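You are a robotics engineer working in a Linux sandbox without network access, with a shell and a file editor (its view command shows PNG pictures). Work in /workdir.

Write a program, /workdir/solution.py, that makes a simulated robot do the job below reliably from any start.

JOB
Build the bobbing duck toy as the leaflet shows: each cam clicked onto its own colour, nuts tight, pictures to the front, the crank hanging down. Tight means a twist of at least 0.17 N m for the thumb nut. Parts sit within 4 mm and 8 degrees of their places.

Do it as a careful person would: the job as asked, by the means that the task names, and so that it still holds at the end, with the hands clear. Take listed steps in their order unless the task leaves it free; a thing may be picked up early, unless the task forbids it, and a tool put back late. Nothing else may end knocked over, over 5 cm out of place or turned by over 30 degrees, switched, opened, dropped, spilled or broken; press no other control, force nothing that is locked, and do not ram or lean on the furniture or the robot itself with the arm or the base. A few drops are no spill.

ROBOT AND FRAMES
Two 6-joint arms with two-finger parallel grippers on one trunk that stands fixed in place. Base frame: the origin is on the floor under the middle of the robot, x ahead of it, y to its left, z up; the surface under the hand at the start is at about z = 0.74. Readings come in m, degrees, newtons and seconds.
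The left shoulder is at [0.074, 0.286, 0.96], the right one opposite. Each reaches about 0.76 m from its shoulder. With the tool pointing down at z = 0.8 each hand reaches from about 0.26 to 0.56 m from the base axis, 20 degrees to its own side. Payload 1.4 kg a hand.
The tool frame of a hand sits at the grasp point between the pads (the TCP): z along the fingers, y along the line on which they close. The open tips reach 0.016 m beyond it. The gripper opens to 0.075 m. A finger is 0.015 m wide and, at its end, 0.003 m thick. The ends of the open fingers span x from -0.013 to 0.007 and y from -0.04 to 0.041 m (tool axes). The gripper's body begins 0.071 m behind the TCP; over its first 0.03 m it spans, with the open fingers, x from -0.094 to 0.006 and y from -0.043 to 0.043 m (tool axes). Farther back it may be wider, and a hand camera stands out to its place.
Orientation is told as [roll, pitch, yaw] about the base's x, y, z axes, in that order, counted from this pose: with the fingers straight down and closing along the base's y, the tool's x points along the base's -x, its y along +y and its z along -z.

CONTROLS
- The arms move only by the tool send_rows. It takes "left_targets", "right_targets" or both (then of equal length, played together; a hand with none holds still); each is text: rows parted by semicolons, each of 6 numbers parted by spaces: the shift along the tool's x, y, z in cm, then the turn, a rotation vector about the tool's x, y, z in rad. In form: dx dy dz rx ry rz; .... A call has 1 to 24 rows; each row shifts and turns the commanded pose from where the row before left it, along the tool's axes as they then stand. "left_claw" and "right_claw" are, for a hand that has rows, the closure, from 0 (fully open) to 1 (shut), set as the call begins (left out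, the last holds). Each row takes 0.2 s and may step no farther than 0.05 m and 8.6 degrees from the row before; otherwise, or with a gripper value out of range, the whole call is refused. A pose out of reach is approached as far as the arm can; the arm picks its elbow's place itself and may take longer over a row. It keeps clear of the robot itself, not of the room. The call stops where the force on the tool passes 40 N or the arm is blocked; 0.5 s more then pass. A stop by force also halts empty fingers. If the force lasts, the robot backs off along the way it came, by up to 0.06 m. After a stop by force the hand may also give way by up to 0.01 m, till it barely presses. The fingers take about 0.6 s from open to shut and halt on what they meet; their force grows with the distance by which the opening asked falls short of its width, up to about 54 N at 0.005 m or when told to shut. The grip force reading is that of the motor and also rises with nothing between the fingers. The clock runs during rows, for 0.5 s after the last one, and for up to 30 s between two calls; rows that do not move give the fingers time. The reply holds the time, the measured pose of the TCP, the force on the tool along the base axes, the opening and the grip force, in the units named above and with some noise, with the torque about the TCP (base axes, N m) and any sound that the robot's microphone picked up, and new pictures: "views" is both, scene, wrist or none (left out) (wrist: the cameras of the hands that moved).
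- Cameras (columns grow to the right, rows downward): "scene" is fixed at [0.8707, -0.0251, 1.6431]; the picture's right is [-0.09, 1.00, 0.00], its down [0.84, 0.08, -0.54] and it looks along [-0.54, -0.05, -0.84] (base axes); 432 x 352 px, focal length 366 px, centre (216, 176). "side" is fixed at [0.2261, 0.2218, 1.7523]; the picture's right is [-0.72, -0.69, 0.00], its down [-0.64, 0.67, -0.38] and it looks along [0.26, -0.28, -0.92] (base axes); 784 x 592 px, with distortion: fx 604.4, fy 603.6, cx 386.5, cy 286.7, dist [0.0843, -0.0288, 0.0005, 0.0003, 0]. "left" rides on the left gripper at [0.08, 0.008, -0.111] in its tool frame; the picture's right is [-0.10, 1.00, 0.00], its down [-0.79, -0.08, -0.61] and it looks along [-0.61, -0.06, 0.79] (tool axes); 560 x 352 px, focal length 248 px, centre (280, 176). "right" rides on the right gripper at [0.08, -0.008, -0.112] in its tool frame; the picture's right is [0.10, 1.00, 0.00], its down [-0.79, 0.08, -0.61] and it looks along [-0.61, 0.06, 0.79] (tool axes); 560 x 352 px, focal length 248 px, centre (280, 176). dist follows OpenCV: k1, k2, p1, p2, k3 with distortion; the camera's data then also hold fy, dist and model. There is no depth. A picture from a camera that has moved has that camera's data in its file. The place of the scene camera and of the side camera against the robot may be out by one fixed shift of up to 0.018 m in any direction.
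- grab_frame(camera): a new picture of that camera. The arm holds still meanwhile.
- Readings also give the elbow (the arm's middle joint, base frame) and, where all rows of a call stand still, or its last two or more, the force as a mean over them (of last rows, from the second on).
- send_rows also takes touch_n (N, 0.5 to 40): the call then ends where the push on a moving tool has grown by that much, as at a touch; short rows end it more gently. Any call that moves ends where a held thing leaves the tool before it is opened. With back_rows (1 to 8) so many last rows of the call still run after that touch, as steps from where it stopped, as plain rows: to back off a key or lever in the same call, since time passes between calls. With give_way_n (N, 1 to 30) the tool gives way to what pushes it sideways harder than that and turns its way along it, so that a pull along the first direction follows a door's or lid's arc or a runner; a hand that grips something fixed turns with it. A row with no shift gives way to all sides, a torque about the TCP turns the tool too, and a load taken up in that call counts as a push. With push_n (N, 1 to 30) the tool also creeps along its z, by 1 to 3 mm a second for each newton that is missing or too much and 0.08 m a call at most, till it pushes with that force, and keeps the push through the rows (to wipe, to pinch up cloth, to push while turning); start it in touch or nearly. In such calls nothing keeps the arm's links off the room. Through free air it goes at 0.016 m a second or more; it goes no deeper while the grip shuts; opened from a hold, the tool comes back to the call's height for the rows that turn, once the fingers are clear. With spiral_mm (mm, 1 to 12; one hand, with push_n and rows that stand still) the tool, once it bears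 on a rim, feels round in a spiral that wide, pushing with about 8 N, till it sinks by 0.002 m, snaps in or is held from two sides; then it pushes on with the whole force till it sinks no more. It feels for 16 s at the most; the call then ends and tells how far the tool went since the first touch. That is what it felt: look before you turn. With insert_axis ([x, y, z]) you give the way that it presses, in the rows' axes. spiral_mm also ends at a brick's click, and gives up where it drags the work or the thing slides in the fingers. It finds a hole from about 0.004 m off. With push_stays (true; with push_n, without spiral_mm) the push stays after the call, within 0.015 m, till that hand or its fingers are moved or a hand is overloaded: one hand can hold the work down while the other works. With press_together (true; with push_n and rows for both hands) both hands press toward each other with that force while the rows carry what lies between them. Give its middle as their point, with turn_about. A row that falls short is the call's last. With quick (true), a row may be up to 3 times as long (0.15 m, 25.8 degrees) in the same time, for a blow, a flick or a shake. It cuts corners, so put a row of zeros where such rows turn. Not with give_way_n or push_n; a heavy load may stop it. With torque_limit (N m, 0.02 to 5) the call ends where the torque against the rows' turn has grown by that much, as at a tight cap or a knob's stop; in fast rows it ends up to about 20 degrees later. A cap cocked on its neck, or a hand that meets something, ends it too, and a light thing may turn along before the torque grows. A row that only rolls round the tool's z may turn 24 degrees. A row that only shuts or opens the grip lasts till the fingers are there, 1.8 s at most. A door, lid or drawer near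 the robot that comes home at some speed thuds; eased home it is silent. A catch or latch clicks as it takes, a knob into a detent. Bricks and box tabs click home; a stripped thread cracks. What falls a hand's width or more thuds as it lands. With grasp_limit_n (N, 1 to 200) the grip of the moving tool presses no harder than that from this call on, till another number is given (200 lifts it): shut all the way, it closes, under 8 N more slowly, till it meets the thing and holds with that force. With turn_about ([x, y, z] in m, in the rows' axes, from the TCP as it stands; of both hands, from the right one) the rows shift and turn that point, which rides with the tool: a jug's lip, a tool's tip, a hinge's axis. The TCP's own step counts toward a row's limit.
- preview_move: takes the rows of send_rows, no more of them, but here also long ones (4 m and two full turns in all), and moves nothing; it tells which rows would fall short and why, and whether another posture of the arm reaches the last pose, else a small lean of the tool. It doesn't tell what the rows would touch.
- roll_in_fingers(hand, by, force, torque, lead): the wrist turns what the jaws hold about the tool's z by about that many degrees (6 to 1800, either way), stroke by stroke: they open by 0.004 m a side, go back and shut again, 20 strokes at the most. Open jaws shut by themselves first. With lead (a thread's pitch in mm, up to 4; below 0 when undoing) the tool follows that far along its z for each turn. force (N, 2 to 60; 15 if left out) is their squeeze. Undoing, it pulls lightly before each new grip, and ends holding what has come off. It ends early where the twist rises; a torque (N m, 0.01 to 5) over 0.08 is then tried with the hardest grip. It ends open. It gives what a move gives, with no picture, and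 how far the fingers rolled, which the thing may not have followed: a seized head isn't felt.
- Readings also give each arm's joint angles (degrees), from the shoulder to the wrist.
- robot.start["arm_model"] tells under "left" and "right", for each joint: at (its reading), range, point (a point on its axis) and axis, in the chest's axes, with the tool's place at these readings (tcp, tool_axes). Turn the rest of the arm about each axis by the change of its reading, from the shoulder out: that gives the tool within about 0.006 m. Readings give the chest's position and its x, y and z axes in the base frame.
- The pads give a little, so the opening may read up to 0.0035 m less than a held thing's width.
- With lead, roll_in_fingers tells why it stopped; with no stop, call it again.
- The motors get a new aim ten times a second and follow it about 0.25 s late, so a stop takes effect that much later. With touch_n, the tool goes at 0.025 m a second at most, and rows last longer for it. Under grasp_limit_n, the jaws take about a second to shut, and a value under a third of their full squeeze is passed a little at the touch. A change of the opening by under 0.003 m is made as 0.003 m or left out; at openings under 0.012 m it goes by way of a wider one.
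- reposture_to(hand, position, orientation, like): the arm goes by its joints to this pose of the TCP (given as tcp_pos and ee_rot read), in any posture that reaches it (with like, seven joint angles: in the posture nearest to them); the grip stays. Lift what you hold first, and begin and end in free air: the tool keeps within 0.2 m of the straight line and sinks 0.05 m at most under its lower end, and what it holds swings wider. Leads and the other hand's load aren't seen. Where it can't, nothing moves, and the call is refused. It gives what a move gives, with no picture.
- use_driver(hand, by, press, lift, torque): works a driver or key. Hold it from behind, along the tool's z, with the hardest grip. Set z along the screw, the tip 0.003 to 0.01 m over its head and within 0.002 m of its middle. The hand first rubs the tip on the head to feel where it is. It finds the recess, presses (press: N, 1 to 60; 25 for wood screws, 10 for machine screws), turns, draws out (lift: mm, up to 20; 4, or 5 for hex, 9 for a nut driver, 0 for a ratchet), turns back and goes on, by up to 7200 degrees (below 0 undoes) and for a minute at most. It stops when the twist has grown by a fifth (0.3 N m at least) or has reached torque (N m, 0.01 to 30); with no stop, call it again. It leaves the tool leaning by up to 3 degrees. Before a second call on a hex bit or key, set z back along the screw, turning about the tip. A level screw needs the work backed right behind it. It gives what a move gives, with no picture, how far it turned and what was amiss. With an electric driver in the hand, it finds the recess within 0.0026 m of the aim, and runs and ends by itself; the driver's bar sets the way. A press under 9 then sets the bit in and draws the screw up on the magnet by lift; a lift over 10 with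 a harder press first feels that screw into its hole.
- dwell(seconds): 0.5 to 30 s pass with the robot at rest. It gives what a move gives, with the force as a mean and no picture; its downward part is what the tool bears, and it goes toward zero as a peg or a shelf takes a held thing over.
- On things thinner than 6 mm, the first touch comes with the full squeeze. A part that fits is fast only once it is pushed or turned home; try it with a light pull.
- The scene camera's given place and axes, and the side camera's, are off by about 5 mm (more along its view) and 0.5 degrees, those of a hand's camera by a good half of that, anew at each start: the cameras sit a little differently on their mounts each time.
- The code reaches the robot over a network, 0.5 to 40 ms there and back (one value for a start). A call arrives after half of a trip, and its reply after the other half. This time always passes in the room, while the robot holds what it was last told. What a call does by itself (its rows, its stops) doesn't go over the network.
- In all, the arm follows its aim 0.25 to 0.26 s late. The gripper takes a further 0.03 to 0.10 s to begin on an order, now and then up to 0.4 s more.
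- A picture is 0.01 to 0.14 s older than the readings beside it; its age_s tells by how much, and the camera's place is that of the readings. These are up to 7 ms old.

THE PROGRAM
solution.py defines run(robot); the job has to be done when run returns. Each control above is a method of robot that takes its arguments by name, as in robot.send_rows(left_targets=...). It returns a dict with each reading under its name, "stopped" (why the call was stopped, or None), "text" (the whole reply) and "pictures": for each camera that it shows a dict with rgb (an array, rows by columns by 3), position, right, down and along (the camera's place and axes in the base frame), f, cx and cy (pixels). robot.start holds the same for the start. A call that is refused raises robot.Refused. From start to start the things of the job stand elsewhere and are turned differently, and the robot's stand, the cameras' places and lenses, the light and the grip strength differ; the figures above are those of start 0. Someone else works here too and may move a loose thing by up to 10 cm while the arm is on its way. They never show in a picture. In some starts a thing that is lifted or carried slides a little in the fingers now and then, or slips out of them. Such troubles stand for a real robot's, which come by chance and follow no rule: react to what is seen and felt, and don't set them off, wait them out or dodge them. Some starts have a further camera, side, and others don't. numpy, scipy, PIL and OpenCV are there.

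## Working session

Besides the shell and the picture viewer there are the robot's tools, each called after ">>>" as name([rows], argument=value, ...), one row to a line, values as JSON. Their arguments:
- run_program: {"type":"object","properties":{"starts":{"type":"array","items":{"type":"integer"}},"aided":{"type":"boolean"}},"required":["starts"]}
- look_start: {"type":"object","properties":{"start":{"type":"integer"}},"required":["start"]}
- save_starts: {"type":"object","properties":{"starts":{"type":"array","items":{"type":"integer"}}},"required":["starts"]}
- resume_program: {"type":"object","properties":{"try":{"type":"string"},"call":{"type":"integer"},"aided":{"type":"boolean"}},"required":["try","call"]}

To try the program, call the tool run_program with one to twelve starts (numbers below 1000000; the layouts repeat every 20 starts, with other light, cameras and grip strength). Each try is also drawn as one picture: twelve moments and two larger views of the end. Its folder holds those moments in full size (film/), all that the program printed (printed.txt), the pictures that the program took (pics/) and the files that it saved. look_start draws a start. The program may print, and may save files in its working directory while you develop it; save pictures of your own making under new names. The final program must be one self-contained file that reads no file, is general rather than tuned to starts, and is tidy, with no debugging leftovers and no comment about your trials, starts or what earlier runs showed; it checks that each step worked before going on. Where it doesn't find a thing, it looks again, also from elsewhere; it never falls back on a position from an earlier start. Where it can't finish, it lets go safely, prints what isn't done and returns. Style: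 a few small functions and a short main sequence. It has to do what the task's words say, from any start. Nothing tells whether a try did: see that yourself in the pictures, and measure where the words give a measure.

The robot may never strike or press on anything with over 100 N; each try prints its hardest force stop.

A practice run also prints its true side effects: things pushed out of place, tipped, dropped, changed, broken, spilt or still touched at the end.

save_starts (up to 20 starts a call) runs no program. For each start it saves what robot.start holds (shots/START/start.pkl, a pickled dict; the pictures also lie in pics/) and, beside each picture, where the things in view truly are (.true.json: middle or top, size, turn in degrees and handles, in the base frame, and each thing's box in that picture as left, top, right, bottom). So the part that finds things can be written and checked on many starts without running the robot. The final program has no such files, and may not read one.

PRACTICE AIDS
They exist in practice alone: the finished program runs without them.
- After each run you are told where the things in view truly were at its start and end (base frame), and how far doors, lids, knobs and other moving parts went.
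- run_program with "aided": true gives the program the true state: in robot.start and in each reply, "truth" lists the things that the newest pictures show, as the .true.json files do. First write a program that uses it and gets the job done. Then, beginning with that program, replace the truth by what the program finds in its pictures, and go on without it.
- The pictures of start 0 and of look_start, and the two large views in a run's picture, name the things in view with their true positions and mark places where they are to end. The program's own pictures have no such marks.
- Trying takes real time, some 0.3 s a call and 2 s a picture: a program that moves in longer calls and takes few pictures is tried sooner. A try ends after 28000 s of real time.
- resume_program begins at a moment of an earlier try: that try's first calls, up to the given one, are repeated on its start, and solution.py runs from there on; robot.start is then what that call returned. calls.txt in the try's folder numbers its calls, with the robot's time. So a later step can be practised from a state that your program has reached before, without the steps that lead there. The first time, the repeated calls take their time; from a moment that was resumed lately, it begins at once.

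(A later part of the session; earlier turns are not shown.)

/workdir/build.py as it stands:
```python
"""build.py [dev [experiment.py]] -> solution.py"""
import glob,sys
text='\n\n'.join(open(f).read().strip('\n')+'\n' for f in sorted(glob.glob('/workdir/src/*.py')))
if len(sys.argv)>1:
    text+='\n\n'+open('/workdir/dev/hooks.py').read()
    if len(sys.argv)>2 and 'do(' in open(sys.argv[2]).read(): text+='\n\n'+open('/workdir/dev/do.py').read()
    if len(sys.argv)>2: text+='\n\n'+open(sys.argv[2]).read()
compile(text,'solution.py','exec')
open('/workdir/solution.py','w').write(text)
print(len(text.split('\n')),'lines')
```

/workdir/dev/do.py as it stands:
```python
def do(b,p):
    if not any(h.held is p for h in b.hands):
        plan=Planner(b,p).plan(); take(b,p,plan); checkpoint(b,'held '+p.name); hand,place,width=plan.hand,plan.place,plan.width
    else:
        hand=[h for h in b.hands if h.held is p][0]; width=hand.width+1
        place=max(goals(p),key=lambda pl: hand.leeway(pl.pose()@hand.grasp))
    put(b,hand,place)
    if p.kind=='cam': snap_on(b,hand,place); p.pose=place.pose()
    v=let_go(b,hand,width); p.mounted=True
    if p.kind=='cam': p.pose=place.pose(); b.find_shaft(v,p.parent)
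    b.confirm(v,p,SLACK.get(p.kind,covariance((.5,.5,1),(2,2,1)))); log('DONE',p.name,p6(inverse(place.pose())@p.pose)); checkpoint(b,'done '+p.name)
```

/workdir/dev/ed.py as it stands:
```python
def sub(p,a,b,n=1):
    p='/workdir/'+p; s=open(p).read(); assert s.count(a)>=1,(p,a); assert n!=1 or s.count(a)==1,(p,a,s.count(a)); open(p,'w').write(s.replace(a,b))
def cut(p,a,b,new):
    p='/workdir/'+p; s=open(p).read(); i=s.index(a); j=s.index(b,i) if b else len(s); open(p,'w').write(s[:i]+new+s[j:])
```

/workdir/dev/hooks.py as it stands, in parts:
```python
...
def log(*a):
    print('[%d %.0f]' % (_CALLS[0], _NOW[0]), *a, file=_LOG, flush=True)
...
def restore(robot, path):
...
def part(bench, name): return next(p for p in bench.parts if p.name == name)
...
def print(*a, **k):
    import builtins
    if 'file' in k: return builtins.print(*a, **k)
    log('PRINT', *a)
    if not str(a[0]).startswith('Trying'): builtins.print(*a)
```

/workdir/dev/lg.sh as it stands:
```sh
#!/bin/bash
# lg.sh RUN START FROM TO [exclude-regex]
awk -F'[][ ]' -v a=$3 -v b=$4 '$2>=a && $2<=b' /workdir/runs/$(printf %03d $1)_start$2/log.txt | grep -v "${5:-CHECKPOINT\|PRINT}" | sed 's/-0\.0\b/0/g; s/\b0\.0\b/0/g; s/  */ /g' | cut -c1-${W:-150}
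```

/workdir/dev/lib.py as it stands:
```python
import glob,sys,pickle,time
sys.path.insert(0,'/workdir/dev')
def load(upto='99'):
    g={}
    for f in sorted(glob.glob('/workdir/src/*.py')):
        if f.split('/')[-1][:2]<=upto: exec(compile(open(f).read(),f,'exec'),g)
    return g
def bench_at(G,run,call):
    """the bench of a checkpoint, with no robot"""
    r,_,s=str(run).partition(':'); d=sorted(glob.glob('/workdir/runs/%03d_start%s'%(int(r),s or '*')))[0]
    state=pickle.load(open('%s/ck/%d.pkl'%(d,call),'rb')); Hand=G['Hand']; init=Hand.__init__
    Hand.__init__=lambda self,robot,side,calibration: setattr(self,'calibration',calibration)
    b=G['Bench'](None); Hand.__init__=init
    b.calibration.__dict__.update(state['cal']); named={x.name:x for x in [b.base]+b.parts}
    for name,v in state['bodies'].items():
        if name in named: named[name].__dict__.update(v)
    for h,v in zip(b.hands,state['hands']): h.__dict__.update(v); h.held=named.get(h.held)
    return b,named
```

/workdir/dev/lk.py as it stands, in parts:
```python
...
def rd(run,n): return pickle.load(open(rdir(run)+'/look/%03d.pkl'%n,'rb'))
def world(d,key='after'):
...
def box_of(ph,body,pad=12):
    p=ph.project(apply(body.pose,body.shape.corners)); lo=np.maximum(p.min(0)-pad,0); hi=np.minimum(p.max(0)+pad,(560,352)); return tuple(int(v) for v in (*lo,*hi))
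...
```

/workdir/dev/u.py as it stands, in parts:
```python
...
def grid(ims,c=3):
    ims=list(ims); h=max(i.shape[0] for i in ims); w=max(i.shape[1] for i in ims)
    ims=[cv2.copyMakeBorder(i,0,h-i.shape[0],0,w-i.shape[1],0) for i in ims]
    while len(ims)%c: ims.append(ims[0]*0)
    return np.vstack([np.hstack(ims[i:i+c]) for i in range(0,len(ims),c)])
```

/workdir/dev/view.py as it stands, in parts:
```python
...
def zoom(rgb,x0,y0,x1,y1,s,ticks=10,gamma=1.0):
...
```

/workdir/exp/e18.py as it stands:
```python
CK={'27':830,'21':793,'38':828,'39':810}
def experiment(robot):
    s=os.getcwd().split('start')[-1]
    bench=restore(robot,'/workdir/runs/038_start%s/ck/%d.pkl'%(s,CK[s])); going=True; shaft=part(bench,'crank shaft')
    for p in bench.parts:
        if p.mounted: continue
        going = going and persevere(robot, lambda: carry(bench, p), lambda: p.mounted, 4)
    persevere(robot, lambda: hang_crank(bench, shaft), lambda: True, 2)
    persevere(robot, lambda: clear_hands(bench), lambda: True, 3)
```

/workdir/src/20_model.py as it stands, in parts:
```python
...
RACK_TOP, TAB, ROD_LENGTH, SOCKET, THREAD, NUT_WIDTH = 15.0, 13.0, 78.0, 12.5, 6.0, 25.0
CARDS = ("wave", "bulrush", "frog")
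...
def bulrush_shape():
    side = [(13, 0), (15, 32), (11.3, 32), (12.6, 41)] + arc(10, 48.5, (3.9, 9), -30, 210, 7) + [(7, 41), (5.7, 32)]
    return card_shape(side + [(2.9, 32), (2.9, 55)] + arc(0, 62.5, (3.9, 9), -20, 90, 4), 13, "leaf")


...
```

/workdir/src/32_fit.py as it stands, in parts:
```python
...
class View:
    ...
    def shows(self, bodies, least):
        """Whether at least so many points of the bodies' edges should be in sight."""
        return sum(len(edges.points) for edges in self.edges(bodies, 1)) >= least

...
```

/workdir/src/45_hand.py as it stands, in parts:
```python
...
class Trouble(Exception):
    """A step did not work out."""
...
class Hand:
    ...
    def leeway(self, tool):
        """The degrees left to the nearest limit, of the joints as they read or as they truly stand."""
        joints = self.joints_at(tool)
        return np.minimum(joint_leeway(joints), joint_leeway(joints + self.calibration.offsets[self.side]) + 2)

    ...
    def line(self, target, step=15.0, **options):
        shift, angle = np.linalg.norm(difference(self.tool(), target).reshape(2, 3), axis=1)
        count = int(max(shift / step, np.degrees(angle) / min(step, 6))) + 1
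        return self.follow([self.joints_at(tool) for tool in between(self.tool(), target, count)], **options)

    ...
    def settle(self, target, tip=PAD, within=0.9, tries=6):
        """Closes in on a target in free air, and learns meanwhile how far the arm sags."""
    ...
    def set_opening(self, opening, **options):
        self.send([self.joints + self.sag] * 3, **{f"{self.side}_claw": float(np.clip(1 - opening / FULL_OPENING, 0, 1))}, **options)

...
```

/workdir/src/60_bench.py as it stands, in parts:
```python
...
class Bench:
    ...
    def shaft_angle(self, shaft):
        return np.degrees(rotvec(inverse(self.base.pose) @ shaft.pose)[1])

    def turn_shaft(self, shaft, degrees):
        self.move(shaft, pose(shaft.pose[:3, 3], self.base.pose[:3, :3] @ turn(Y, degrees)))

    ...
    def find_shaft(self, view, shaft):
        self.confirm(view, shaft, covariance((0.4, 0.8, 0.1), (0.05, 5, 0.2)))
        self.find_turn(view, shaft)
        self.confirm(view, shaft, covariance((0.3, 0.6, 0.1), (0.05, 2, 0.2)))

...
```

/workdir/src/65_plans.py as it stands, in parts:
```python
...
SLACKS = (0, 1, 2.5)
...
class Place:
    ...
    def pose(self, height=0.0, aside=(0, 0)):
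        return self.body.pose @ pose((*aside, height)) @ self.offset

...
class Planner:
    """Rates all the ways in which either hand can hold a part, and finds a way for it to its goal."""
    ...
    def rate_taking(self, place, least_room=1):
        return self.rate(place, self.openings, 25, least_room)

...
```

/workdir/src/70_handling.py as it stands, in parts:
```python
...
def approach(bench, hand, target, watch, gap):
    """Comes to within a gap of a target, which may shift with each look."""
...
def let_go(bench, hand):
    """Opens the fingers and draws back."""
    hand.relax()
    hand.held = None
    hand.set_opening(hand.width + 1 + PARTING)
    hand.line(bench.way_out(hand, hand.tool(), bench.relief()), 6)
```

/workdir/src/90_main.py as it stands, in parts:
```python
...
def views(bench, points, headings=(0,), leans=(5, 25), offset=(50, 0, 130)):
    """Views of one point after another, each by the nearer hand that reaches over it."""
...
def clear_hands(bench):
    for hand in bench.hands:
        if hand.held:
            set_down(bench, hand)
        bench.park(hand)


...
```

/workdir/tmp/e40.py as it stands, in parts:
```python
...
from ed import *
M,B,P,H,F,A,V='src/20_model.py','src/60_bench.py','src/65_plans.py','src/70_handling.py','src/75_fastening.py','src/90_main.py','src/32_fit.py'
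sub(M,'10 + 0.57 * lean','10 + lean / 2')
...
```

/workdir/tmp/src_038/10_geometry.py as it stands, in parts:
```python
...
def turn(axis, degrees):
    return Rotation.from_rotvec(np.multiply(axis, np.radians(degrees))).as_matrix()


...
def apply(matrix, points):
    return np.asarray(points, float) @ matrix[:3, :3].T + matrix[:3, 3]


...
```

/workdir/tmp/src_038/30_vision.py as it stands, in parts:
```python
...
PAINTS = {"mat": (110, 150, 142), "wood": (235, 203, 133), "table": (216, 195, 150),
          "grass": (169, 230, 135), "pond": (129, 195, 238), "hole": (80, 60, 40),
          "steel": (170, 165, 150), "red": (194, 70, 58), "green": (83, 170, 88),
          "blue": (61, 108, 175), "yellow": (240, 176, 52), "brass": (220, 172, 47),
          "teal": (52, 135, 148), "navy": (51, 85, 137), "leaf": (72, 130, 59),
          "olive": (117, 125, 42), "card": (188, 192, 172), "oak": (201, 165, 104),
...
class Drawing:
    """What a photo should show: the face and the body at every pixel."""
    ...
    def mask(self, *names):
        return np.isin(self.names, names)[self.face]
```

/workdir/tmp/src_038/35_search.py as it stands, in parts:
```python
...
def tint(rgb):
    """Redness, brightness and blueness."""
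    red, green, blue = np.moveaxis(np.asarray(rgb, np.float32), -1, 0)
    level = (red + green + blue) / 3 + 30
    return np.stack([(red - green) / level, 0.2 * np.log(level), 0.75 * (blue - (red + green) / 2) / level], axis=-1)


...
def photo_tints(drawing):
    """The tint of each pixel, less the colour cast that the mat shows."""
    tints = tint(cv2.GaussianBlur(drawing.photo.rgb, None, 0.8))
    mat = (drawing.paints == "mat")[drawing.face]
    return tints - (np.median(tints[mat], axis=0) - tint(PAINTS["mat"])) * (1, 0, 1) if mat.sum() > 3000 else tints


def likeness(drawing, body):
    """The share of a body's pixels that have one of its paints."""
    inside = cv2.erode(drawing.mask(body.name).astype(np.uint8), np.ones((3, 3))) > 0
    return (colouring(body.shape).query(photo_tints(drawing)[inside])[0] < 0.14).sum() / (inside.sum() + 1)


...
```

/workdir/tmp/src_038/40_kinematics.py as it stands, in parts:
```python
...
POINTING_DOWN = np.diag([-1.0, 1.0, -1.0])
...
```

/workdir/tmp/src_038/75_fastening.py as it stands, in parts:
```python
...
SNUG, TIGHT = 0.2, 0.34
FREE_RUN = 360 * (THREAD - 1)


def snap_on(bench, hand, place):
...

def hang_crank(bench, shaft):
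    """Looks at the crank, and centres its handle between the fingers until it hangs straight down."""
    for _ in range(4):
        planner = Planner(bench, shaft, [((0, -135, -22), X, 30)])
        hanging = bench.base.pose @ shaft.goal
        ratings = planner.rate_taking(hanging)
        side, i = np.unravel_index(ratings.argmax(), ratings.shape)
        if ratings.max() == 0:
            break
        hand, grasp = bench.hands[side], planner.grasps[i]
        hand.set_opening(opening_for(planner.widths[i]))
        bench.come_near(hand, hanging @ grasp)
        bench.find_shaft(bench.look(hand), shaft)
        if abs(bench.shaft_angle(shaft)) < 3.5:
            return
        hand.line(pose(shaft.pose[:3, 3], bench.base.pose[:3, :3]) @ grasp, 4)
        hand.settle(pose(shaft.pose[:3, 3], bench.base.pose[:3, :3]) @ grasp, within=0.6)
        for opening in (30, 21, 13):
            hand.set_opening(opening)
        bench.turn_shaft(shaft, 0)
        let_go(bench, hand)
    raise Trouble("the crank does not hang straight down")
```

```bash
cd /workdir; cat dev/lk.py; cat src/35_search.py | sed -n 1,60p; cd dev; python3 lk.py 40:27 131,132 "right bulrush"
```

```text
"""lk.py RUN N [x0 y0 x1 y1 scale] : zoom of a look with the fitted model's edge points"""
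from lib import *; from view import *; import glob
G=load(); globals().update(G)
np.set_printoptions(precision=2,suppress=True,linewidth=200)
def rdir(run):
    r,_,s=str(run).partition(':'); return sorted(glob.glob('/workdir/runs/%03d_start%s'%(int(r),s or '*')))[0]
def rd(run,n): return pickle.load(open(rdir(run)+'/look/%03d.pkl'%n,'rb'))
def world(d,key='after'):
    base=Body('base',base_shape()); B={p.name:p for p in kit_parts(base)}
    B['mat']=Body('mat',Shape().box(np.mean(MAT_X),0,np.ptp(MAT_X),np.ptp(MAT_Y),-3,0,'mat')); B['racks']=Body('racks',racks_shape()); B['base']=base
    for k,b in B.items(): b.pose=d[key].get(k)
    B={k:b for k,b in B.items() if b.pose is not None}
    ph=Photo(dict(rgb=d['rgb'],f=d.get('f',248.),cx=280,cy=176),d['camera_after' if key=='after' else 'camera']); tool=ph.pose@inverse(d['mount'])
    B['palm']=Body('palm',PALM,tool)
    for s,sh in FINGERS.items(): B['finger %d'%s]=Body('finger %d'%s,sh,tool@pose(s*d['width']/2*Y))
    return ph,B
def show(ph,B,box,s,names=None,gamma=1,dots=True):
    im=zoom(ph.rgb,*box,s,0,gamma)
    if dots:
        D=Drawing(ph,list(B.values()))
        for k,b in B.items():
            if names and k not in names or k in('mat','palm'): continue
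            e=Edges(D,b,3,2.5)
            if len(e.points):
                for p,ok in zip(e.pixels,e.found()): cv2.circle(im,tuple(int(v) for v in np.round(((p+.5-box[:2])*s-.5)*8)),8,(255,0,255) if ok else (0,0,255),-1,cv2.LINE_AA,3)
    return im
def box_of(ph,body,pad=12):
    p=ph.project(apply(body.pose,body.shape.corners)); lo=np.maximum(p.min(0)-pad,0); hi=np.minimum(p.max(0)+pad,(560,352)); return tuple(int(v) for v in (*lo,*hi))
if __name__=='__main__':
    ims=[]
    for a in sys.argv[2].split(','):
        d=rd(sys.argv[1],int(a)); ph,B=world(d)
        if len(sys.argv)>5: box=tuple(map(int,sys.argv[3:7])); s=float(sys.argv[7])
        else: box=box_of(ph,B[sys.argv[3] if len(sys.argv)>3 else d['subjects'][0][0]],16); s=min(500/(box[2]-box[0]),500/(box[3]-box[1]))
        ims+=[show(ph,B,box,s)] if ',' in sys.argv[2] else [show(ph,B,box,s,dots=False),show(ph,B,box,s)]
    cv2.imwrite('/workdir/tmp/a.png',grid(ims,min(len(ims),3)))
# -------------------------------------------------------------------- search

TABLE_X, TABLE_Y = (-215, 215), (-500, 500)


def tint(rgb):
    """Redness, brightness and blueness."""
    red, green, blue = np.moveaxis(np.asarray(rgb, np.float32), -1, 0)
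    level = (red + green + blue) / 3 + 30
    return np.stack([(red - green) / level, 0.2 * np.log(level), 0.75 * (blue - (red + green) / 2) / level], axis=-1)


@functools.lru_cache(maxsize=None)
def shades(*paints):
    """The tints that paints show from shadow to glare."""
    return cKDTree([tint(np.minimum(np.multiply(PAINTS[paint], light) + glare, 255)) for paint in paints
                    for light in np.geomspace(0.35 if paint in ("mat", "table") else 0.12, 2, 30)
                    for glare in ((0, 30, 60, 100, 150) if paint == "brass" else (0, 20))])


def colouring(shape):
    return shades(*sorted(set(shape.paints) - {"hole"}))


def photo_tints(drawing):
    """The tint of each pixel, less the colour cast that the mat shows."""
    tints = tint(cv2.GaussianBlur(drawing.photo.rgb, None, 0.8))
    mat = (drawing.paints == "mat")[drawing.face]
    return tints - (np.median(tints[mat], axis=0) - tint(PAINTS["mat"])) * (1, 0, 1) if mat.sum() > 3000 else tints


def likeness(drawing, body):
    """The share of a body's pixels that have one of its paints."""
    inside = cv2.erode(drawing.mask(body.name).astype(np.uint8), np.ones((3, 3))) > 0
    return (colouring(body.shape).query(photo_tints(drawing)[inside])[0] < 0.14).sum() / (inside.sum() + 1)


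def unexplained(drawing, shape, wanted):
    """The wanted pixels that the drawing does not explain, and those of them that have one of a shape's paints."""
    tints, odd = photo_tints(drawing), np.zeros((HEIGHT, WIDTH))
    for paint in set(drawing.paints):
        mask = (drawing.paints == paint)[drawing.face] & wanted
        odd[mask] = shades(paint).query(tints[mask])[0]
    mask = cv2.morphologyEx((odd > 0.11).astype(np.uint8), cv2.MORPH_OPEN, np.ones((4, 4))) > 0
    own = np.zeros_like(mask)
    own[mask] = colouring(shape).query(tints[mask])[0] < 0.11
    return mask, own


@functools.lru_cache(maxsize=None)
def resting_poses(shape):
    """The ways in which a shape can lie on a level top, with its middle over the origin."""
    poses, points = [], cloud_of(shape)
    for rotation in [np.eye(3), turn(X, 180)] + [turn(axis, sign * 90) for axis in (X, Y) for sign in (1, -1)]:
        turned = points @ rotation.T
        middle, lowest = turned.mean(0), turned[:, 2].min()
        feet = turned[turned[:, 2] < lowest + 0.005 * np.linalg.norm(np.ptp(points, axis=0)), :2] - middle[:2]
        if min(feet.max(0).min(), -feet.min(0).max()) > 0.11 * (middle[2] - lowest):
            poses.append(pose(-np.r_[middle[:2], lowest], rotation))
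    return poses
```

View /workdir/tmp/a.png

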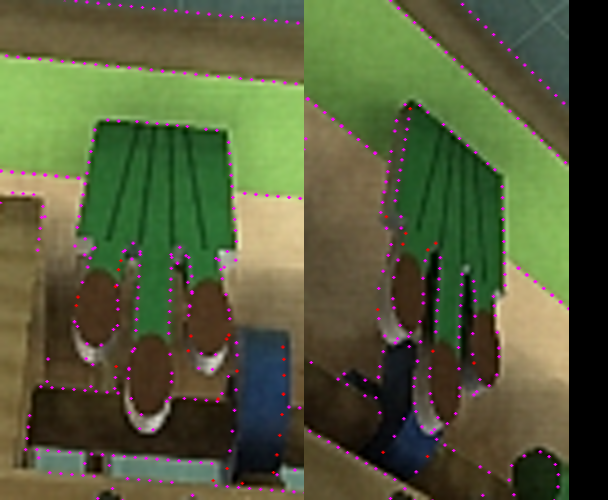

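```bash
cd /workdir; sed -n 1,30p src/30_vision.py | cut -c1-200; grep -n "PAINTS" -A8 src/10_geometry.py | head -30; cat > dev/t37.py <<'EOF'
from lk import *
import collections
# likeness stats and front tints of cards
T=collections.defaultdict(list); C=collections.defaultdict(list)
for f in sorted(glob.glob('/workdir/runs/040_start27/look/*.pkl')+glob.glob('/workdir/runs/038_start2[178]/look/*.pkl')[::3]):
    d=pickle.load(open(f,'rb')); ph,B=world(d); D=Drawing(ph,list(B.values()))
    for k,b in B.items():
        if k.split()[-1] in CARDS and D.mask(k).sum()>400:
            front=(D.paints==b.shape.paints[-2 if b.shape.paints[-2]!='card' else -1])[D.face]&D.mask(k)
            T[k].append((likeness(D,b),front.sum()/D.mask(k).sum()))
            m=cv2.erode(front.astype(np.uint8),np.ones((3,3)))>0
            if m.sum()>300:
                mat=(D.paints=='mat')[D.face]
                C[k].append(np.median(ph.rgb[m],0)/np.median(ph.rgb[mat],0)*PAINTS['mat'])
for k,v in T.items():
    v=np.array(v); print(k,len(v),'front',np.percentile(v[v[:,1]>.5,0],[0,10,50]) if (v[:,1]>.5).any() else '','back',np.percentile(v[v[:,1]<=.5,0],[0,10,50]), np.median(C[k],0) if C[k] else '')
EOF
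cd dev; python3 t37.py
```

```text
# -------------------------------------------------------------------- vision

WIDTH, HEIGHT = 560, 352
NEAR = 12.0
PAINTS = {"mat": (110, 150, 142), "wood": (235, 203, 133), "table": (216, 195, 150),
          "grass": (169, 230, 135), "pond": (129, 195, 238), "hole": (80, 60, 40),
          "steel": (170, 165, 150), "red": (194, 70, 58), "green": (83, 170, 88),
          "blue": (61, 108, 175), "yellow": (240, 176, 52), "brass": (220, 172, 47),
          "teal": (52, 135, 148), "navy": (51, 85, 137), "leaf": (72, 130, 59),
          "olive": (117, 125, 42), "card": (188, 192, 172), "oak": (201, 165, 104),
          "finger": (55, 55, 58)}


class Photo:
    """A picture of a hand camera, with the camera's pose in the kit frame."""

    def __init__(self, picture, place):
        self.rgb = picture["rgb"].astype(np.float32)
        self.focal = picture["f"]
        self.centre = np.array([picture["cx"], picture["cy"]]) - 0.5
        self.pose = place

    def pixels(self, local):
        return local[..., :2] / local[..., 2:] * self.focal + self.centre

    def project(self, points):
        return self.pixels(apply(inverse(self.pose), points))

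    def rays(self, pixels):
        flat = (np.asarray(pixels, float) - self.centre) / self.focal
navy wave 110 front [0.61 0.65 0.93] back [0.55 0.86 0.98] [168.37 175.67 166.93]
right bulrush 86 front [0.85 0.9  0.94] back [0.02 0.08 0.28] [107.56 112.26  88.75]
teal wave 126 front [0.73 0.88 0.96] back [0.65 0.77 0.83] [165.24 170.52 160.36]
left bulrush 13 front [0.98 0.98 0.99] back [0.25 0.32 0.56] [109.3  105.14  84.11]
card frog 16 front [0.9  0.94 0.97] back [0.78 0.79 0.81] [102.01  98.37  78.05]
```

```bash
cd /workdir/dev; cat > t37.py <<'EOF'
from lk import *
import collections
T=collections.defaultdict(list); C=collections.defaultdict(list); ims=[]
for f in sorted(glob.glob('/workdir/runs/040_start27/look/*.pkl')+glob.glob('/workdir/runs/038_start*/look/*.pkl')[::5]+glob.glob('/workdir/runs/032_start*/look/*.pkl')):
    d=pickle.load(open(f,'rb')); ph,B=world(d); D=Drawing(ph,list(B.values()))
    for k,b in B.items():
        if k.split()[-1] in CARDS and D.mask(k).sum()>200:
            front=(D.paints!='card')[D.face]&D.mask(k); m=cv2.erode(front.astype(np.uint8),np.ones((3,3)))>0
            if m.sum()>150:
                T[k.split()[-1]].append(likeness(D,b)); t=photo_tints(D)[m]
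                C[k if 'wave' in k else k.split()[-1]].append(np.median(t,0))
                if 'frog' in k and m.sum()>400 and len(ims)<6: box=box_of(ph,b,8); ims.append(cv2.resize(zoom(ph.rgb,*box,1,0,1),(150,150)))
for k,v in T.items(): print(k,len(v),np.percentile(v,[0,10,50]))
for k,v in C.items(): print(k,len(v),np.percentile(v,[10,50,90],axis=0).T)
for p in ('leaf','green','teal','navy','hole'): print(p,tint(PAINTS[p]))
if ims: cv2.imwrite('/workdir/tmp/a.png',grid(ims,6))
EOF
python3 t37.py
```

```text
wave 331 [0.23 0.78 0.97]
bulrush 24 [0.02 0.26 0.63]
frog 12 [0.74 0.76 0.81]
teal wave 157 [[-0.61 -0.38 -0.33]
 [ 0.89  0.96  1.02]
 [ 0.14  0.2   0.33]]
navy wave 174 [[-0.28 -0.2  -0.17]
 [ 0.83  0.86  0.95]
 [ 0.26  0.3   0.43]]
bulrush 24 [[-0.61 -0.56 -0.42]
 [ 0.91  0.95  0.96]
 [-0.19 -0.17 -0.15]]
frog 12 [[-0.5  -0.42 -0.34]
 [ 0.98  0.99  1.  ]
 [-0.34 -0.32 -0.27]]
leaf [-0.5   0.95 -0.27]
green [-0.61  0.99 -0.2 ]
teal [-0.59  0.99  0.29]
navy [-0.28  0.96  0.43]
hole [ 0.22  0.9  -0.25]
```

```bash
cd /workdir; python3 - <<'EOF'
import sys; sys.path.insert(0,'dev')
from ed import *
sub('src/20_model.py','-20, 90, 4), 13, "leaf")','-20, 90, 4), 13, "reed")')
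sub('src/30_vision.py','''"finger": (55, 55, 58)}''','''"reed": (62, 132, 70), "finger": (55, 55, 58)}''')
EOF
cd dev; python3 t37.py | head -3; python3 - <<'EOF'
from lk import *
print(tint(PAINTS['reed']))
for n in range(131,170):
    d=rd('40:27',n); d['after']['right bulrush']=d['after']['base']@pose((-48,-72,18)); ph,B=world(d); D=Drawing(ph,list(B.values()))
    if D.mask('right bulrush').sum()>100: print(n,D.mask('right bulrush').sum(),'%.2f'%likeness(D,B['right bulrush']),end=' | ')
EOF
```

```text
wave 331 [0.23 0.78 0.97]
bulrush 24 [0.4  0.74 0.79]
frog 12 [0.74 0.76 0.81]
[-0.59  0.95 -0.17]
131 1855 0.73 | 132 1659 0.77 | 133 1746 0.79 | 134 1088 0.77 | 135 873 0.83 | 136 996 0.89 | 137 1311 0.75 | 138 1203 0.84 | 139 1210 0.73 | 140 1172 0.79 | 143 1232 0.76 | 148 1285 0.79 | 152 1339 0.77 | 155 1098 0.77 | 156 872 0.83 | 157 952 0.88 | 158 1327 0.75 | 159 1138 0.85 | 160 1225 0.73 | 161 1242 0.78 | 164 1210 0.75 | 169 1292 0.80 | 
```

```bash
cd /workdir; python3 build.py dev exp/e18.py
```

```text
2245 lines
```

>>> resume_program(try="038_start27", call=830)

```text
start 27: the program ran to its end; ended at 1487 s after 84 calls; force stops 0; side effects: none; picture: runs/041_start27/film.png
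truly, at the start (base frame, m): side cheek middle [0.484, 0.21, 0.792], turned -90.0 degrees; side cheek middle [0.484, 0.11, 0.792], turned -90.0 degrees; crankshaft middle [0.479, -0.111, 0.778], turned -90.0 degrees; pond deck middle [0.224, -0.11, 0.757], turned -90.0 degrees; push rod middle [0.484, -0.32, 0.789], turned -90.0 degrees; rod duck middle [0.309, -0.3, 0.765], turned -67.0 degrees; push rod middle [0.484, -0.38, 0.789], turned -90.0 degrees; rod duck middle [0.332, -0.368, 0.765], turned -90.0 degrees; push rod middle [0.484, -0.44, 0.789], turned -90.0 degrees; rod duck middle [0.324, -0.453, 0.765], turned -90.0 degrees; teal wave crest middle [0.349, 0.18, 0.767], turned -90.0 degrees; blue wave crest middle [0.414, 0.18, 0.772], turned -90.0 degrees; bulrush middle [0.279, 0.225, 0.793], turned -90.0 degrees; bulrush middle [0.279, 0.095, 0.793], turned -90.0 degrees; card frog middle [0.279, 0.16, 0.774], turned -90.0 degrees; red cam middle [0.409, -0.445, 0.765], turned -90.0 degrees
truly, at the end (base frame, m): side cheek middle [0.359, -0.009, 0.795], turned -179.0 degrees; side cheek middle [0.362, -0.209, 0.795], turned 1.0 degrees; crankshaft middle [0.361, -0.125, 0.792], turned -89.0 degrees; pond deck middle [0.361, -0.108, 0.845], turned -89.0 degrees; push rod middle [0.361, -0.063, 0.866], turned -89.0 degrees; rod duck middle [0.363, -0.062, 0.908], turned -89.0 degrees; push rod middle [0.362, -0.108, 0.858], turned -89.0 degrees; rod duck middle [0.363, -0.106, 0.9], turned -89.0 degrees; push rod middle [0.361, -0.153, 0.855], turned -89.0 degrees; rod duck middle [0.36, -0.153, 0.897], turned -89.0 degrees; teal wave crest middle [0.342, -0.108, 0.856], turned -89.0 degrees; blue wave crest middle [0.38, -0.108, 0.861],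 turned -89.0 degrees; bulrush middle [0.312, -0.038, 0.796], turned -89.0 degrees; bulrush middle [0.314, -0.181, 0.796], turned -89.0 degrees; card frog middle [0.313, -0.11, 0.777], turned -89.0 degrees; red cam middle [0.36, -0.064, 0.811], turned 90.0 degrees
```

```bash
cd /workdir; W=170 dev/lg.sh 41 27 850 9999 | head -90
```

```text
[852 1368] LOOK 131 r (-0.1 -0.5 -0.3 | 0.1 0.3 0) 0.98/594 0.97/239 1.00/325 
[852 1368] fit right bulrush ok 0.85/111 (0 0.1 0 | -0.1 0.3 0) s0
[852 1368] DONE right bulrush (0 0 0 | 0 0 0)
[852 1368] take left bulrush left w4 lean 5 leeway 31
[857 1381] LOOK 132 l (0.9 -1.5 1.9 | -0.4 -0.2 -0.1) 0.95/680 1.00/542 
[857 1381] fit left bulrush ok 0.91/50 (-0.2 0 0 | 0 0 0.1) s0
[860 1384] LOOK 133 l (0.1 0.1 0 | 0 0 0) 0.95/735 0.99/536 
[860 1384] fit left bulrush ok 0.89/57 (0 0.1 0 | 0 0 -0.1) s0
[863 1388] take -> width 2.8/2.8 grasp off (-0.4 0 0.3 | 0 0.1 0)
[863 1388] put left bulrush -> base (-48.7 72.0 24.0 | 0 -3.0 0)
[865 1394] LOOK 134 l (-1.2 -0.3 -1.9 | 0.2 0 0) 0.99/554 0.98/61 0.99/190 
[865 1394] fit left bulrush ok 0.90/46 (0 0.1 0.1 | 0.2 0 0) s0
[867 1396] LOOK 135 l (-0.5 -0.2 -0.1 | 0 0 -0.1) 0.97/556 0.98/63 0.99/204 
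[867 1396] fit left bulrush ok 0.90/45 (0.1 0 0.1 | 0.1 0 -0.1) s0
[868 1397] slide_in [0. 0.] from (0.2 -0.4 10.3 | -0.1 -0.1 -0.1)
[871 1401] press 2 ((0, 0, 0),) (0.1 -0.6 -2.8 | 0 0 0) -> (-0.2 -0.8 -2.9 | 0 0.1 -0.1) [-0.8, 0.3, 0.5]
[871 1401] slide_in -> True (-0.2 -0.8 -2.9 | 0 0.1 -0.1)
[878 1417] LOOK 136 r (-0.2 0 -0.1 | 0 0.2 0.1) 0.97/379 0.95/483 0.99/324 
[878 1417] fit left bulrush ok 0.89/112 (0 -0.4 0.1 | 0.1 0.4 0) s1
[878 1417] DONE left bulrush (0 0 0 | 0 0 0)
[878 1417] take card frog left w4 lean 5 leeway 30
[882 1430] LOOK 137 l (0.9 -0.3 0.8 | -0.2 -0.1 0.1) 0.97/611 0.99/512 
[882 1430] fit card frog ok 0.85/42 (-0.2 0.4 0 | 0 0 -0.3) s0
[884 1432] LOOK 138 l (-0.2 -0.2 0 | -0.1 0.1 0) 0.97/590 1.00/513 
[884 1432] fit card frog ok 0.82/56 (0.1 0.1 0 | 0 0 0.4) s0
[889 1438] take -> width 3.5/3.5 grasp off (0.3 0 0.6 | 0 0 0)
[889 1438] put card frog -> base (-49.6 0 25.9 | 0 -7.0 0)
[891 1444] LOOK 139 l (0.2 0.9 -1.9 | 0.3 0 0) 0.99/424 0.00/0 1.00/116 
[891 1444] fit card frog ok 0.78/45 (0.1 0 0.1 | 0 0 -0.2) s1
[893 1446] LOOK 140 l (-0.9 -0.2 0.1 | 0 0.1 -0.1) 0.98/443 0.00/0 0.98/109 
[893 1446] fit card frog ok 0.77/43 (0 -0.1 0.1 | 0 0.2 -0.2) s1
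[899 1451] slide_in [0. 0.] from (1.9 -0.9 9.1 | -0.1 -0.1 0.1)
[901 1453] press 2 ((0, 0, 0),) (0.7 0.6 0.9 | 0.2 0 0.1) -> (0.4 0.8 -2.5 | 0.1 -0.1 0.1) [1.2, -2.2, 1.6]
[901 1453] slide_in -> True (0.4 0.8 -2.5 | 0.1 -0.1 0.1)
[908 1470] LOOK 141 r (0.5 -0.8 0.3 | 0 0 -0.1) 0.99/510 0.98/415 0.99/300 
[908 1470] fit card frog ok 0.85/66 (-0.1 -0.3 0.1 | 0.2 0.2 0.2) s1
[908 1470] DONE card frog (0 0 0 | 0 0 0)
[908 1470] hang_crank 
[912 1479] LOOK 142 r (0.3 0.3 -0.7 | -0.4 -0.1 0.1) 0.97/860 0.90/110 0.85/33 base(0.6 -0.4 0 | 0 0 -0.1) 
[912 1479] fit crank shaft ok 0.71/12 (0 0.9 0 | 0 -1.8 0) s1
[912 1479] turn -0.4
[912 1479] fit crank shaft ok 0.71/12 (0 0.1 0 | 0 0 0) s0
[912 1479] hang_crank -> angle -0.5 base (1.8 0.7 0.4 | 0 0 0.7)
[914 1487] END real 152 cpu 12
```

View /workdir/runs/041_start27/film.png

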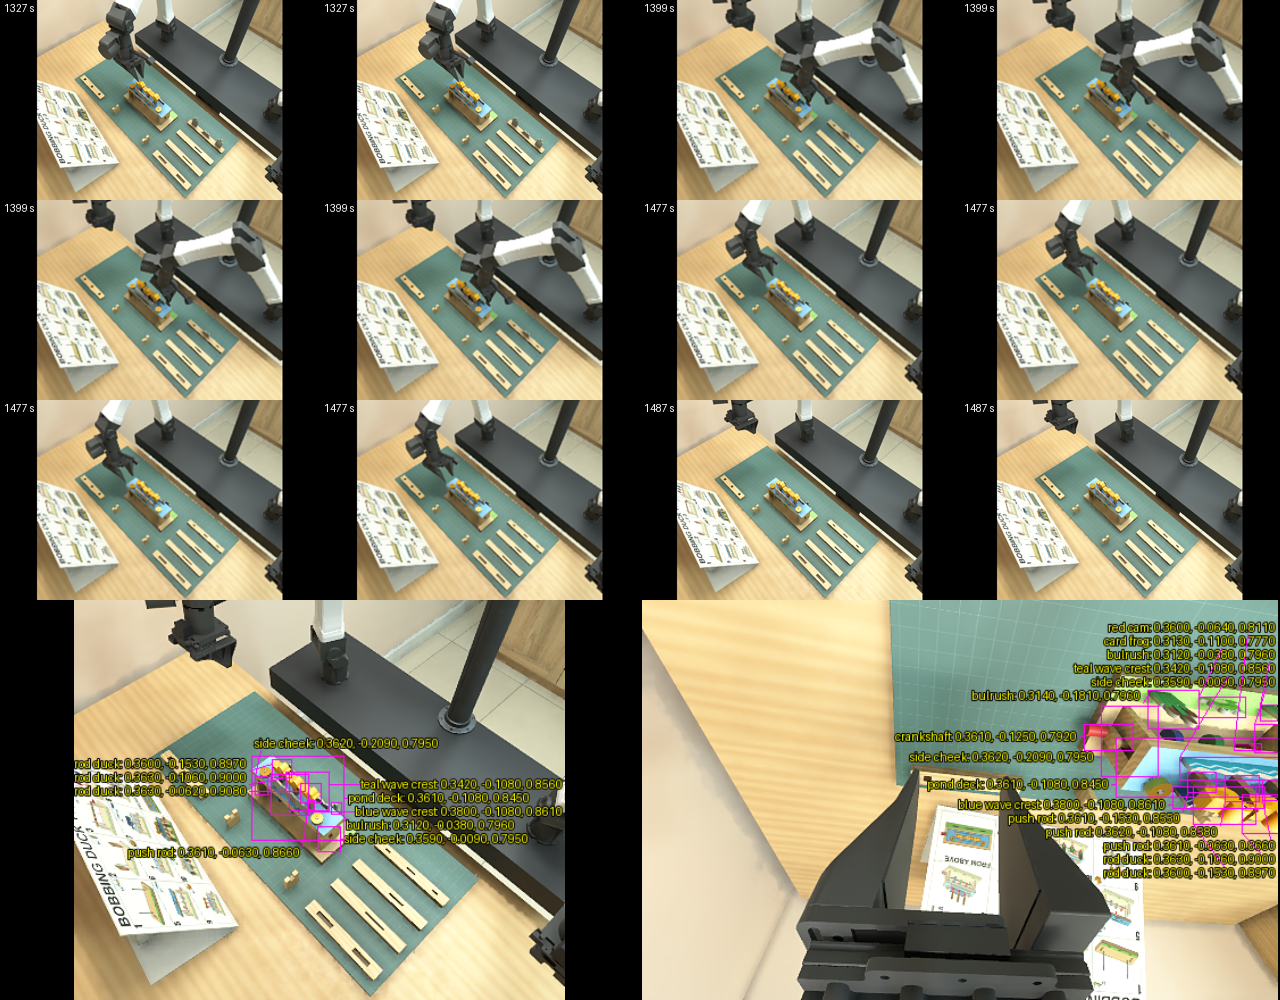

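```bash
cd /workdir/dev; python3 lk.py 41:27 142 150 0 560 352 1.3
```

```text
(no output)
```

View /workdir/tmp/a.png

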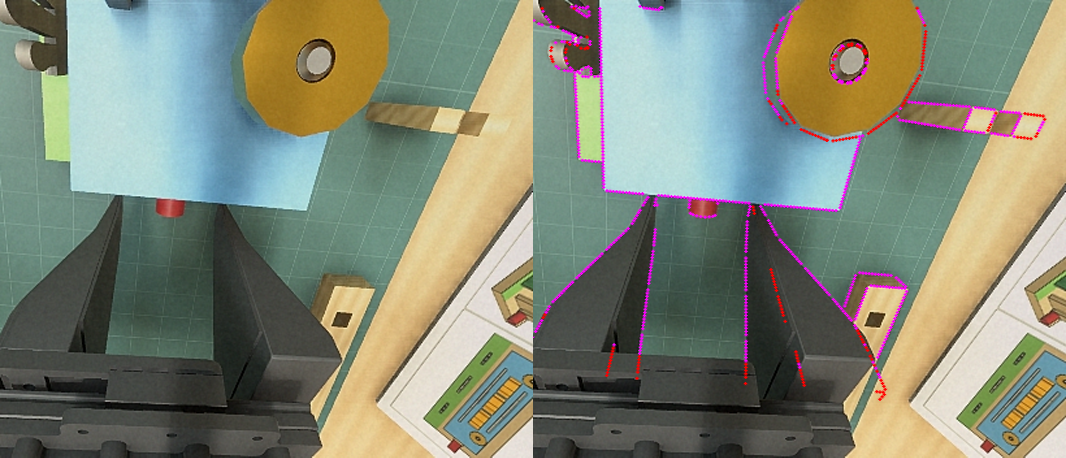

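```bash
cd /workdir; ls runs/041_start27 runs/038_start27; for d in runs/038_start*; do echo -n "$d "; grep -A0 "turn -\?[0-9]" $d/log.txt | tail -1; done
```

```text
runs/038_start27:
calls.txt
ck
film
film.png
log.txt
look
pics
printed.txt
sends.pkl
solution.py

runs/041_start27:
calls.txt
ck
film
film.png
log.txt
look
pics
printed.txt
sends.pkl
solution.py
runs/038_start20 [218 371]    turn 1.3
runs/038_start21 [210 339]    turn 0.3
runs/038_start23 [219 397]    turn 3.7
runs/038_start24 [260 470]    turn 2.2
runs/038_start27 [167 295]    turn 1.8
runs/038_start28 [230 406]    turn -9.0
runs/038_start30 runs/038_start32 [272 465]    turn 5.3
runs/038_start34 [168 281]    turn 2.6
runs/038_start35 [237 416]    turn -7.6
runs/038_start38 [241 443]    turn 0.5
runs/038_start39 [237 432]    turn 0.6
```

```bash
cd /workdir; cat > tmp/e42.py <<'EOF'
import sys; sys.path.insert(0,'/workdir/dev')
from ed import *
cut('src/75_fastening.py','def hang_crank(bench, shaft):',None,'''def crank_angle(bench, shaft):
    """How far the crank is from hanging straight down, as seen from beside the toy."""
    for view in views(bench, [apply(shaft.pose, HANDLE)], (70, 40, 100, 0), (25, 10, 40), (10, 0, 90)):
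        if view.shows([shaft], 30):
            bench.find_shaft(view, shaft)
            return bench.shaft_angle(shaft)
    raise Trouble("the crank is not in sight")


def centre_handle(bench, shaft):
    """Shuts the fingers slowly on the crank's handle, right under the shaft."""
    def hanging():
        return pose(shaft.pose[:3, 3], bench.base.pose[:3, :3])

    planner = Planner(bench, shaft, [(HANDLE, X, 30)])
    for planner.slack in SLACKS:
        ratings = planner.rate_taking(hanging())
        if ratings.max() > 0:
            break
    else:
        raise Trouble("the crank is out of reach")
    side, i = np.unravel_index(ratings.argmax(), ratings.shape)
    hand, grasp = bench.hands[side], planner.grasps[i]
    hand.set_opening(planner.openings[i])
    approach(bench, hand, lambda: hanging() @ grasp, lambda view: None, 5)
    hand.line(hanging() @ grasp, 3)
    hand.settle(hanging() @ grasp, within=0.6)
    for opening in (30, 21, 13):
        hand.set_opening(opening)
    bench.turn_shaft(shaft, 0)
    let_go(bench, hand)


def hang_crank(bench, shaft):
    for _ in range(4):
        if abs(crank_angle(bench, shaft)) < 3.5:
            return
        centre_handle(bench, shaft)
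    if abs(crank_angle(bench, shaft)) > 7:
        raise Trouble("the crank does not hang straight down")
''')
sub('src/75_fastening.py','FREE_RUN = 360 * (THREAD - 1)\n','FREE_RUN = 360 * (THREAD - 1)\nHANDLE = (0, -135, -22)\n')
EOF
python3 tmp/e42.py; cat > exp/e19.py <<'EOF'
def experiment(robot):
    bench=restore(robot,'/workdir/runs/038_start27/ck/830.pkl'); shaft=part(bench,'crank shaft')
    for x in (6,-9):
        log('angle',crank_angle(bench,shaft))
        globals()['HANDLE']=(x,-135,-22); centre_handle(bench,shaft); globals()['HANDLE']=(0,-135,-22)
        hang_crank(bench,shaft)
    clear_hands(bench)
EOF
python3 build.py dev exp/e19.py
```

```text
2262 lines
```

>>> resume_program(try="038_start27", call=830)

```text
start 27: the program ran to its end; ended at 1580 s after 144 calls; force stops 0; side effects: none; picture: runs/042_start27/film.png
truly, at the start (base frame, m): side cheek middle [0.484, 0.21, 0.792], turned -90.0 degrees; side cheek middle [0.484, 0.11, 0.792], turned -90.0 degrees; crankshaft middle [0.479, -0.111, 0.778], turned -90.0 degrees; pond deck middle [0.224, -0.11, 0.757], turned -90.0 degrees; push rod middle [0.484, -0.32, 0.789], turned -90.0 degrees; rod duck middle [0.309, -0.3, 0.765], turned -67.0 degrees; push rod middle [0.484, -0.38, 0.789], turned -90.0 degrees; rod duck middle [0.332, -0.368, 0.765], turned -90.0 degrees; push rod middle [0.484, -0.44, 0.789], turned -90.0 degrees; rod duck middle [0.324, -0.453, 0.765], turned -90.0 degrees; teal wave crest middle [0.349, 0.18, 0.767], turned -90.0 degrees; blue wave crest middle [0.414, 0.18, 0.772], turned -90.0 degrees; bulrush middle [0.279, 0.225, 0.793], turned -90.0 degrees; bulrush middle [0.279, 0.095, 0.793], turned -90.0 degrees; card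 frog middle [0.279, 0.16, 0.774], turned -90.0 degrees; red cam middle [0.409, -0.445, 0.765], turned -90.0 degrees
truly, at the end (base frame, m): side cheek middle [0.359, -0.009, 0.795], turned -179.0 degrees; side cheek middle [0.363, -0.209, 0.795], turned 1.0 degrees; crankshaft middle [0.36, -0.125, 0.792], turned -89.0 degrees; pond deck middle [0.361, -0.108, 0.845], turned -89.0 degrees; push rod middle [0.36, -0.063, 0.866], turned -89.0 degrees; rod duck middle [0.36, -0.062, 0.908], turned -89.0 degrees; push rod middle [0.362, -0.108, 0.858], turned -89.0 degrees; rod duck middle [0.364, -0.108, 0.9], turned -89.0 degrees; push rod middle [0.362, -0.153, 0.855], turned -89.0 degrees; rod duck middle [0.365, -0.152, 0.897], turned -89.0 degrees; teal wave crest middle [0.342, -0.108, 0.856], turned -89.0 degrees; blue wave crest middle [0.38, -0.108, 0.861], turned -89.0 degrees; bulrush middle [0.279, 0.225, 0.793], turned -90.0 degrees; bulrush middle [0.279, 0.095, 0.793], turned -90.0 degrees; card frog middle [0.279, 0.16, 0.774], turned -90.0 degrees; red cam middle [0.361, -0.064, 0.811], turned 90.0 degrees
```

```bash
cd /workdir; W=170 dev/lg.sh 42 27 0 9999 | head -90; cd dev; cat > t38.py <<'EOF'
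from feas import *
C=[(359,-110),(359,-60),(359,-10),(359,40),(359,90),(409,-60),(409,-10),(409,40),(459,-60),(459,-10)]
for seed in range(30):
    c=np.array(C[seed%10]); b,B=bench(c,seed)
    for q in b.parts: q.pose=q.goal; q.mounted=True
    s=B['crank shaft']; P=Planner(b,s,[(HANDLE,X,30)]); r=P.rate_taking(s.pose)
    v=[(h,next(((lean,hand.side[0]) for lean,hand in itertools.product((25,10,40),b.hands[::-1]) if hand.leeway(pose(apply(s.pose,HANDLE),turn(Z,h)@turn(Y,-lean))@pose((10,0,90),POINTING_DOWN))>0),None)) for h in (70,40,100,0)]
    print(c,'%.2f'%r.max(),v)
EOF
python3 t38.py | sort | awk 'NR%2'
```

```text
[833 1337] LOOK 127 r (0 0.8 1.0 | -0.1 -0.1 -0.1) 0.96/663 1.00/115 0.99/173 base(-0.2 -1.0 0 | 0 0 0.1) 
[833 1337] fit crank shaft ok 0.83/59 (0 0.1 0 | 0 -2.1 0) s0
[833 1337] turn -1.2
[833 1337] fit crank shaft ok 0.83/61 (0 0.1 0 | 0 0.2 0) s0
[833 1337] angle -1.0176998751135893
[837 1348] LOOK 128 r (0.4 -1.5 -0.5 | 0.1 -0.1 0) 0.97/908 0.91/118 0.90/42 
[841 1351] LOOK 129 r (-0.2 0.3 0 | 0.1 0.1 0) 0.96/857 0.91/112 0.86/44 
[849 1362] hang_crank 
[852 1370] LOOK 130 r (-0.7 1.7 0.3 | -0.1 0.1 0.1) 0.96/681 1.00/115 0.99/173 
[852 1370] fit crank shaft ok 0.88/64 (0.2 0.2 0 | 0.2 -11.8 0.1) s3
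[852 1370] turn -12.3
[852 1370] fit crank shaft ok 0.85/50 (0 0 0 | 0 -0.3 0) s0
[856 1381] LOOK 131 r (0.6 -2.1 -0.5 | 0.1 0 -0.2) 0.97/883 0.90/105 0.95/43 
[858 1382] LOOK 132 r (-0.2 0.4 0.3 | 0 0 0.1) 0.97/835 0.90/108 0.98/43 
[874 1404] LOOK 133 r (-0.9 1.1 0 | -0.1 0.1 -0.1) 0.95/680 0.99/116 1.00/174 
[874 1404] fit crank shaft ok 0.83/53 (0 -0.1 0 | 0 -0.3 0) s0
[874 1404] turn 0.1
[874 1404] fit crank shaft ok 0.83/53 (0 0 0 | 0 -0.3 0) s0
[874 1404] hang_crank -> angle -0.2 base (1.5 0.7 0.4 | 0.1 0 0.8)
[876 1408] LOOK 134 r (0 0 0 | 0 0 0) 0.96/683 0.99/119 1.00/174 
[876 1408] fit crank shaft ok 0.82/57 (0 0.1 0 | 0 -0.2 0) s0
[876 1408] turn 0
[876 1408] fit crank shaft ok 0.83/58 (0 0 0 | 0 -0.3 0) s0
[876 1408] angle -0.2611958066660475
[880 1418] LOOK 135 r (0.6 -0.7 -0.3 | 0.2 -0.1 0.1) 0.96/883 0.91/101 1.00/55 
[882 1420] LOOK 136 r (-0.2 0 0.4 | 0 0 0) 0.97/817 0.96/93 0.94/63 
[895 1434] hang_crank 
[898 1442] LOOK 137 r (-0.8 0.4 -0.2 | -0.2 0.1 -0.2) 0.96/683 1.00/117 0.98/173 
[898 1442] fit crank shaft ok 0.91/69 (-0.3 0.3 0 | -0.3 22.0 -0.2) s5
[898 1442] turn 24.0
[898 1442] fit crank shaft ok 0.89/71 (0 0 0 | 0 -0.2 0) s0
[902 1453] LOOK 138 r (0.9 -0.9 0.1 | 0.2 -0.2 0) 0.97/879 0.93/119 0.88/69 
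[904 1455] LOOK 139 r (-0.4 0 0.1 | 0 0.1 0) 0.97/809 0.96/103 0.94/50 
[916 1474] LOOK 140 r (-0.7 0.9 0.1 | -0.1 0.1 -0.1) 0.96/677 1.00/119 1.00/172 
[916 1474] fit crank shaft ok 0.84/68 (0.1 0 0 | -0.1 5.6 0) s1
[916 1474] turn 6.0
[916 1474] fit crank shaft ok 0.84/68 (0 0 0 | 0 0.1 0) s0
[920 1485] LOOK 141 r (0.2 -1.3 -0.4 | 0.1 -0.1 0) 0.97/905 0.90/84 0.98/53 
[922 1488] LOOK 142 r (0 0.5 0.1 | 0.1 0 0.1) 0.97/838 0.89/108 0.98/45 
[935 1508] LOOK 143 r (-0.6 0.7 0.2 | -0.1 0.1 -0.1) 0.95/682 0.99/117 1.00/174 
[935 1508] fit crank shaft ok 0.83/65 (-0.1 0.1 0 | 0 3.3 0) s1
[935 1508] turn 4.5
[935 1508] fit crank shaft ok 0.79/62 (0 0 0 | 0 -0.7 0) s0
[939 1518] LOOK 144 r (0.2 -0.7 -0.1 | 0.2 0 0.1) 0.97/896 0.93/90 0.96/57 
[943 1522] LOOK 145 r (0 0.4 0.1 | 0 0 0.1) 0.97/830 0.90/109 0.96/46 
[954 1540] LOOK 146 r (-0.7 0.6 -0.1 | -0.1 0.1 -0.1) 0.96/686 1.00/120 1.00/176 
[954 1540] fit crank shaft ok 0.82/62 (-0.1 0 0 | -0.1 4.0 0) s1
[954 1540] turn 5.8
[954 1540] fit crank shaft ok 0.84/62 (0 0 0 | 0 -0.8 0) s0
[958 1551] LOOK 147 r (0.1 -0.8 0 | 0.1 -0.1 0.1) 0.98/901 0.90/84 0.96/53 
[960 1554] LOOK 148 r (0.1 -0.1 0.1 | 0 0 0) 0.98/828 0.91/107 0.94/47 
[973 1573] LOOK 149 r (-0.5 0.8 -0.2 | -0.1 0.1 0) 0.96/684 1.00/117 1.00/175 
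[973 1573] fit crank shaft ok 0.81/62 (-0.1 0 0 | -0.1 4.1 0) s1
[973 1573] turn 5.8
[973 1573] fit crank shaft ok 0.81/63 (0 0 0 | 0 -0.8 0) s0
[973 1573] hang_crank -> angle 5.0 base (1.5 0.8 0.4 | 0.1 0 0.8)
[974 1580] END real 188 cpu 22
[ 359 -110] 0.94 [(70, (25, 'r')), (40, (25, 'r')), (100, (25, 'r')), (0, (25, 'r'))]
[ 359 -110] 0.94 [(70, (25, 'r')), (40, (25, 'r')), (100, (25, 'r')), (0, (25, 'r'))]
[359  40] 0.90 [(70, (25, 'r')), (40, (25, 'r')), (100, (25, 'r')), (0, (25, 'r'))]
[359  90] 0.90 [(70, (25, 'r')), (40, (25, 'r')), (100, (25, 'r')), (0, (25, 'r'))]
[359  90] 0.90 [(70, (25, 'r')), (40, (25, 'r')), (100, (25, 'r')), (0, (25, 'r'))]
[359 -10] 0.94 [(70, (25, 'r')), (40, (25, 'r')), (100, (25, 'r')), (0, (25, 'r'))]
[359 -60] 0.94 [(70, (25, 'r')), (40, (25, 'r')), (100, (25, 'r')), (0, (25, 'r'))]
[359 -60] 0.94 [(70, (25, 'r')), (40, (25, 'r')), (100, (25, 'r')), (0, (25, 'r'))]
[409  40] 0.92 [(70, (25, 'r')), (40, (25, 'r')), (100, (25, 'r')), (0, (25, 'r'))]
[409 -10] 0.94 [(70, (25, 'r')), (40, (25, 'r')), (100, (25, 'r')), (0, (25, 'r'))]
[409 -10] 0.94 [(70, (25, 'r')), (40, (25, 'r')), (100, (25, 'r')), (0, (25, 'r'))]
[409 -60] 0.94 [(70, (25, 'r')), (40, (25, 'r')), (100, (25, 'r')), (0, (25, 'r'))]
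[459 -10] 0.94 [(70, (25, 'r')), (40, (25, 'r')), (100, (25, 'r')), (0, (25, 'r'))]
[459 -10] 0.94 [(70, (25, 'r')), (40, (25, 'r')), (100, (25, 'r')), (0, (25, 'r'))]
[459 -60] 0.94 [(70, (25, 'r')), (40, (25, 'r')), (100, (25, 'r')), (0, (25, 'r'))]
```

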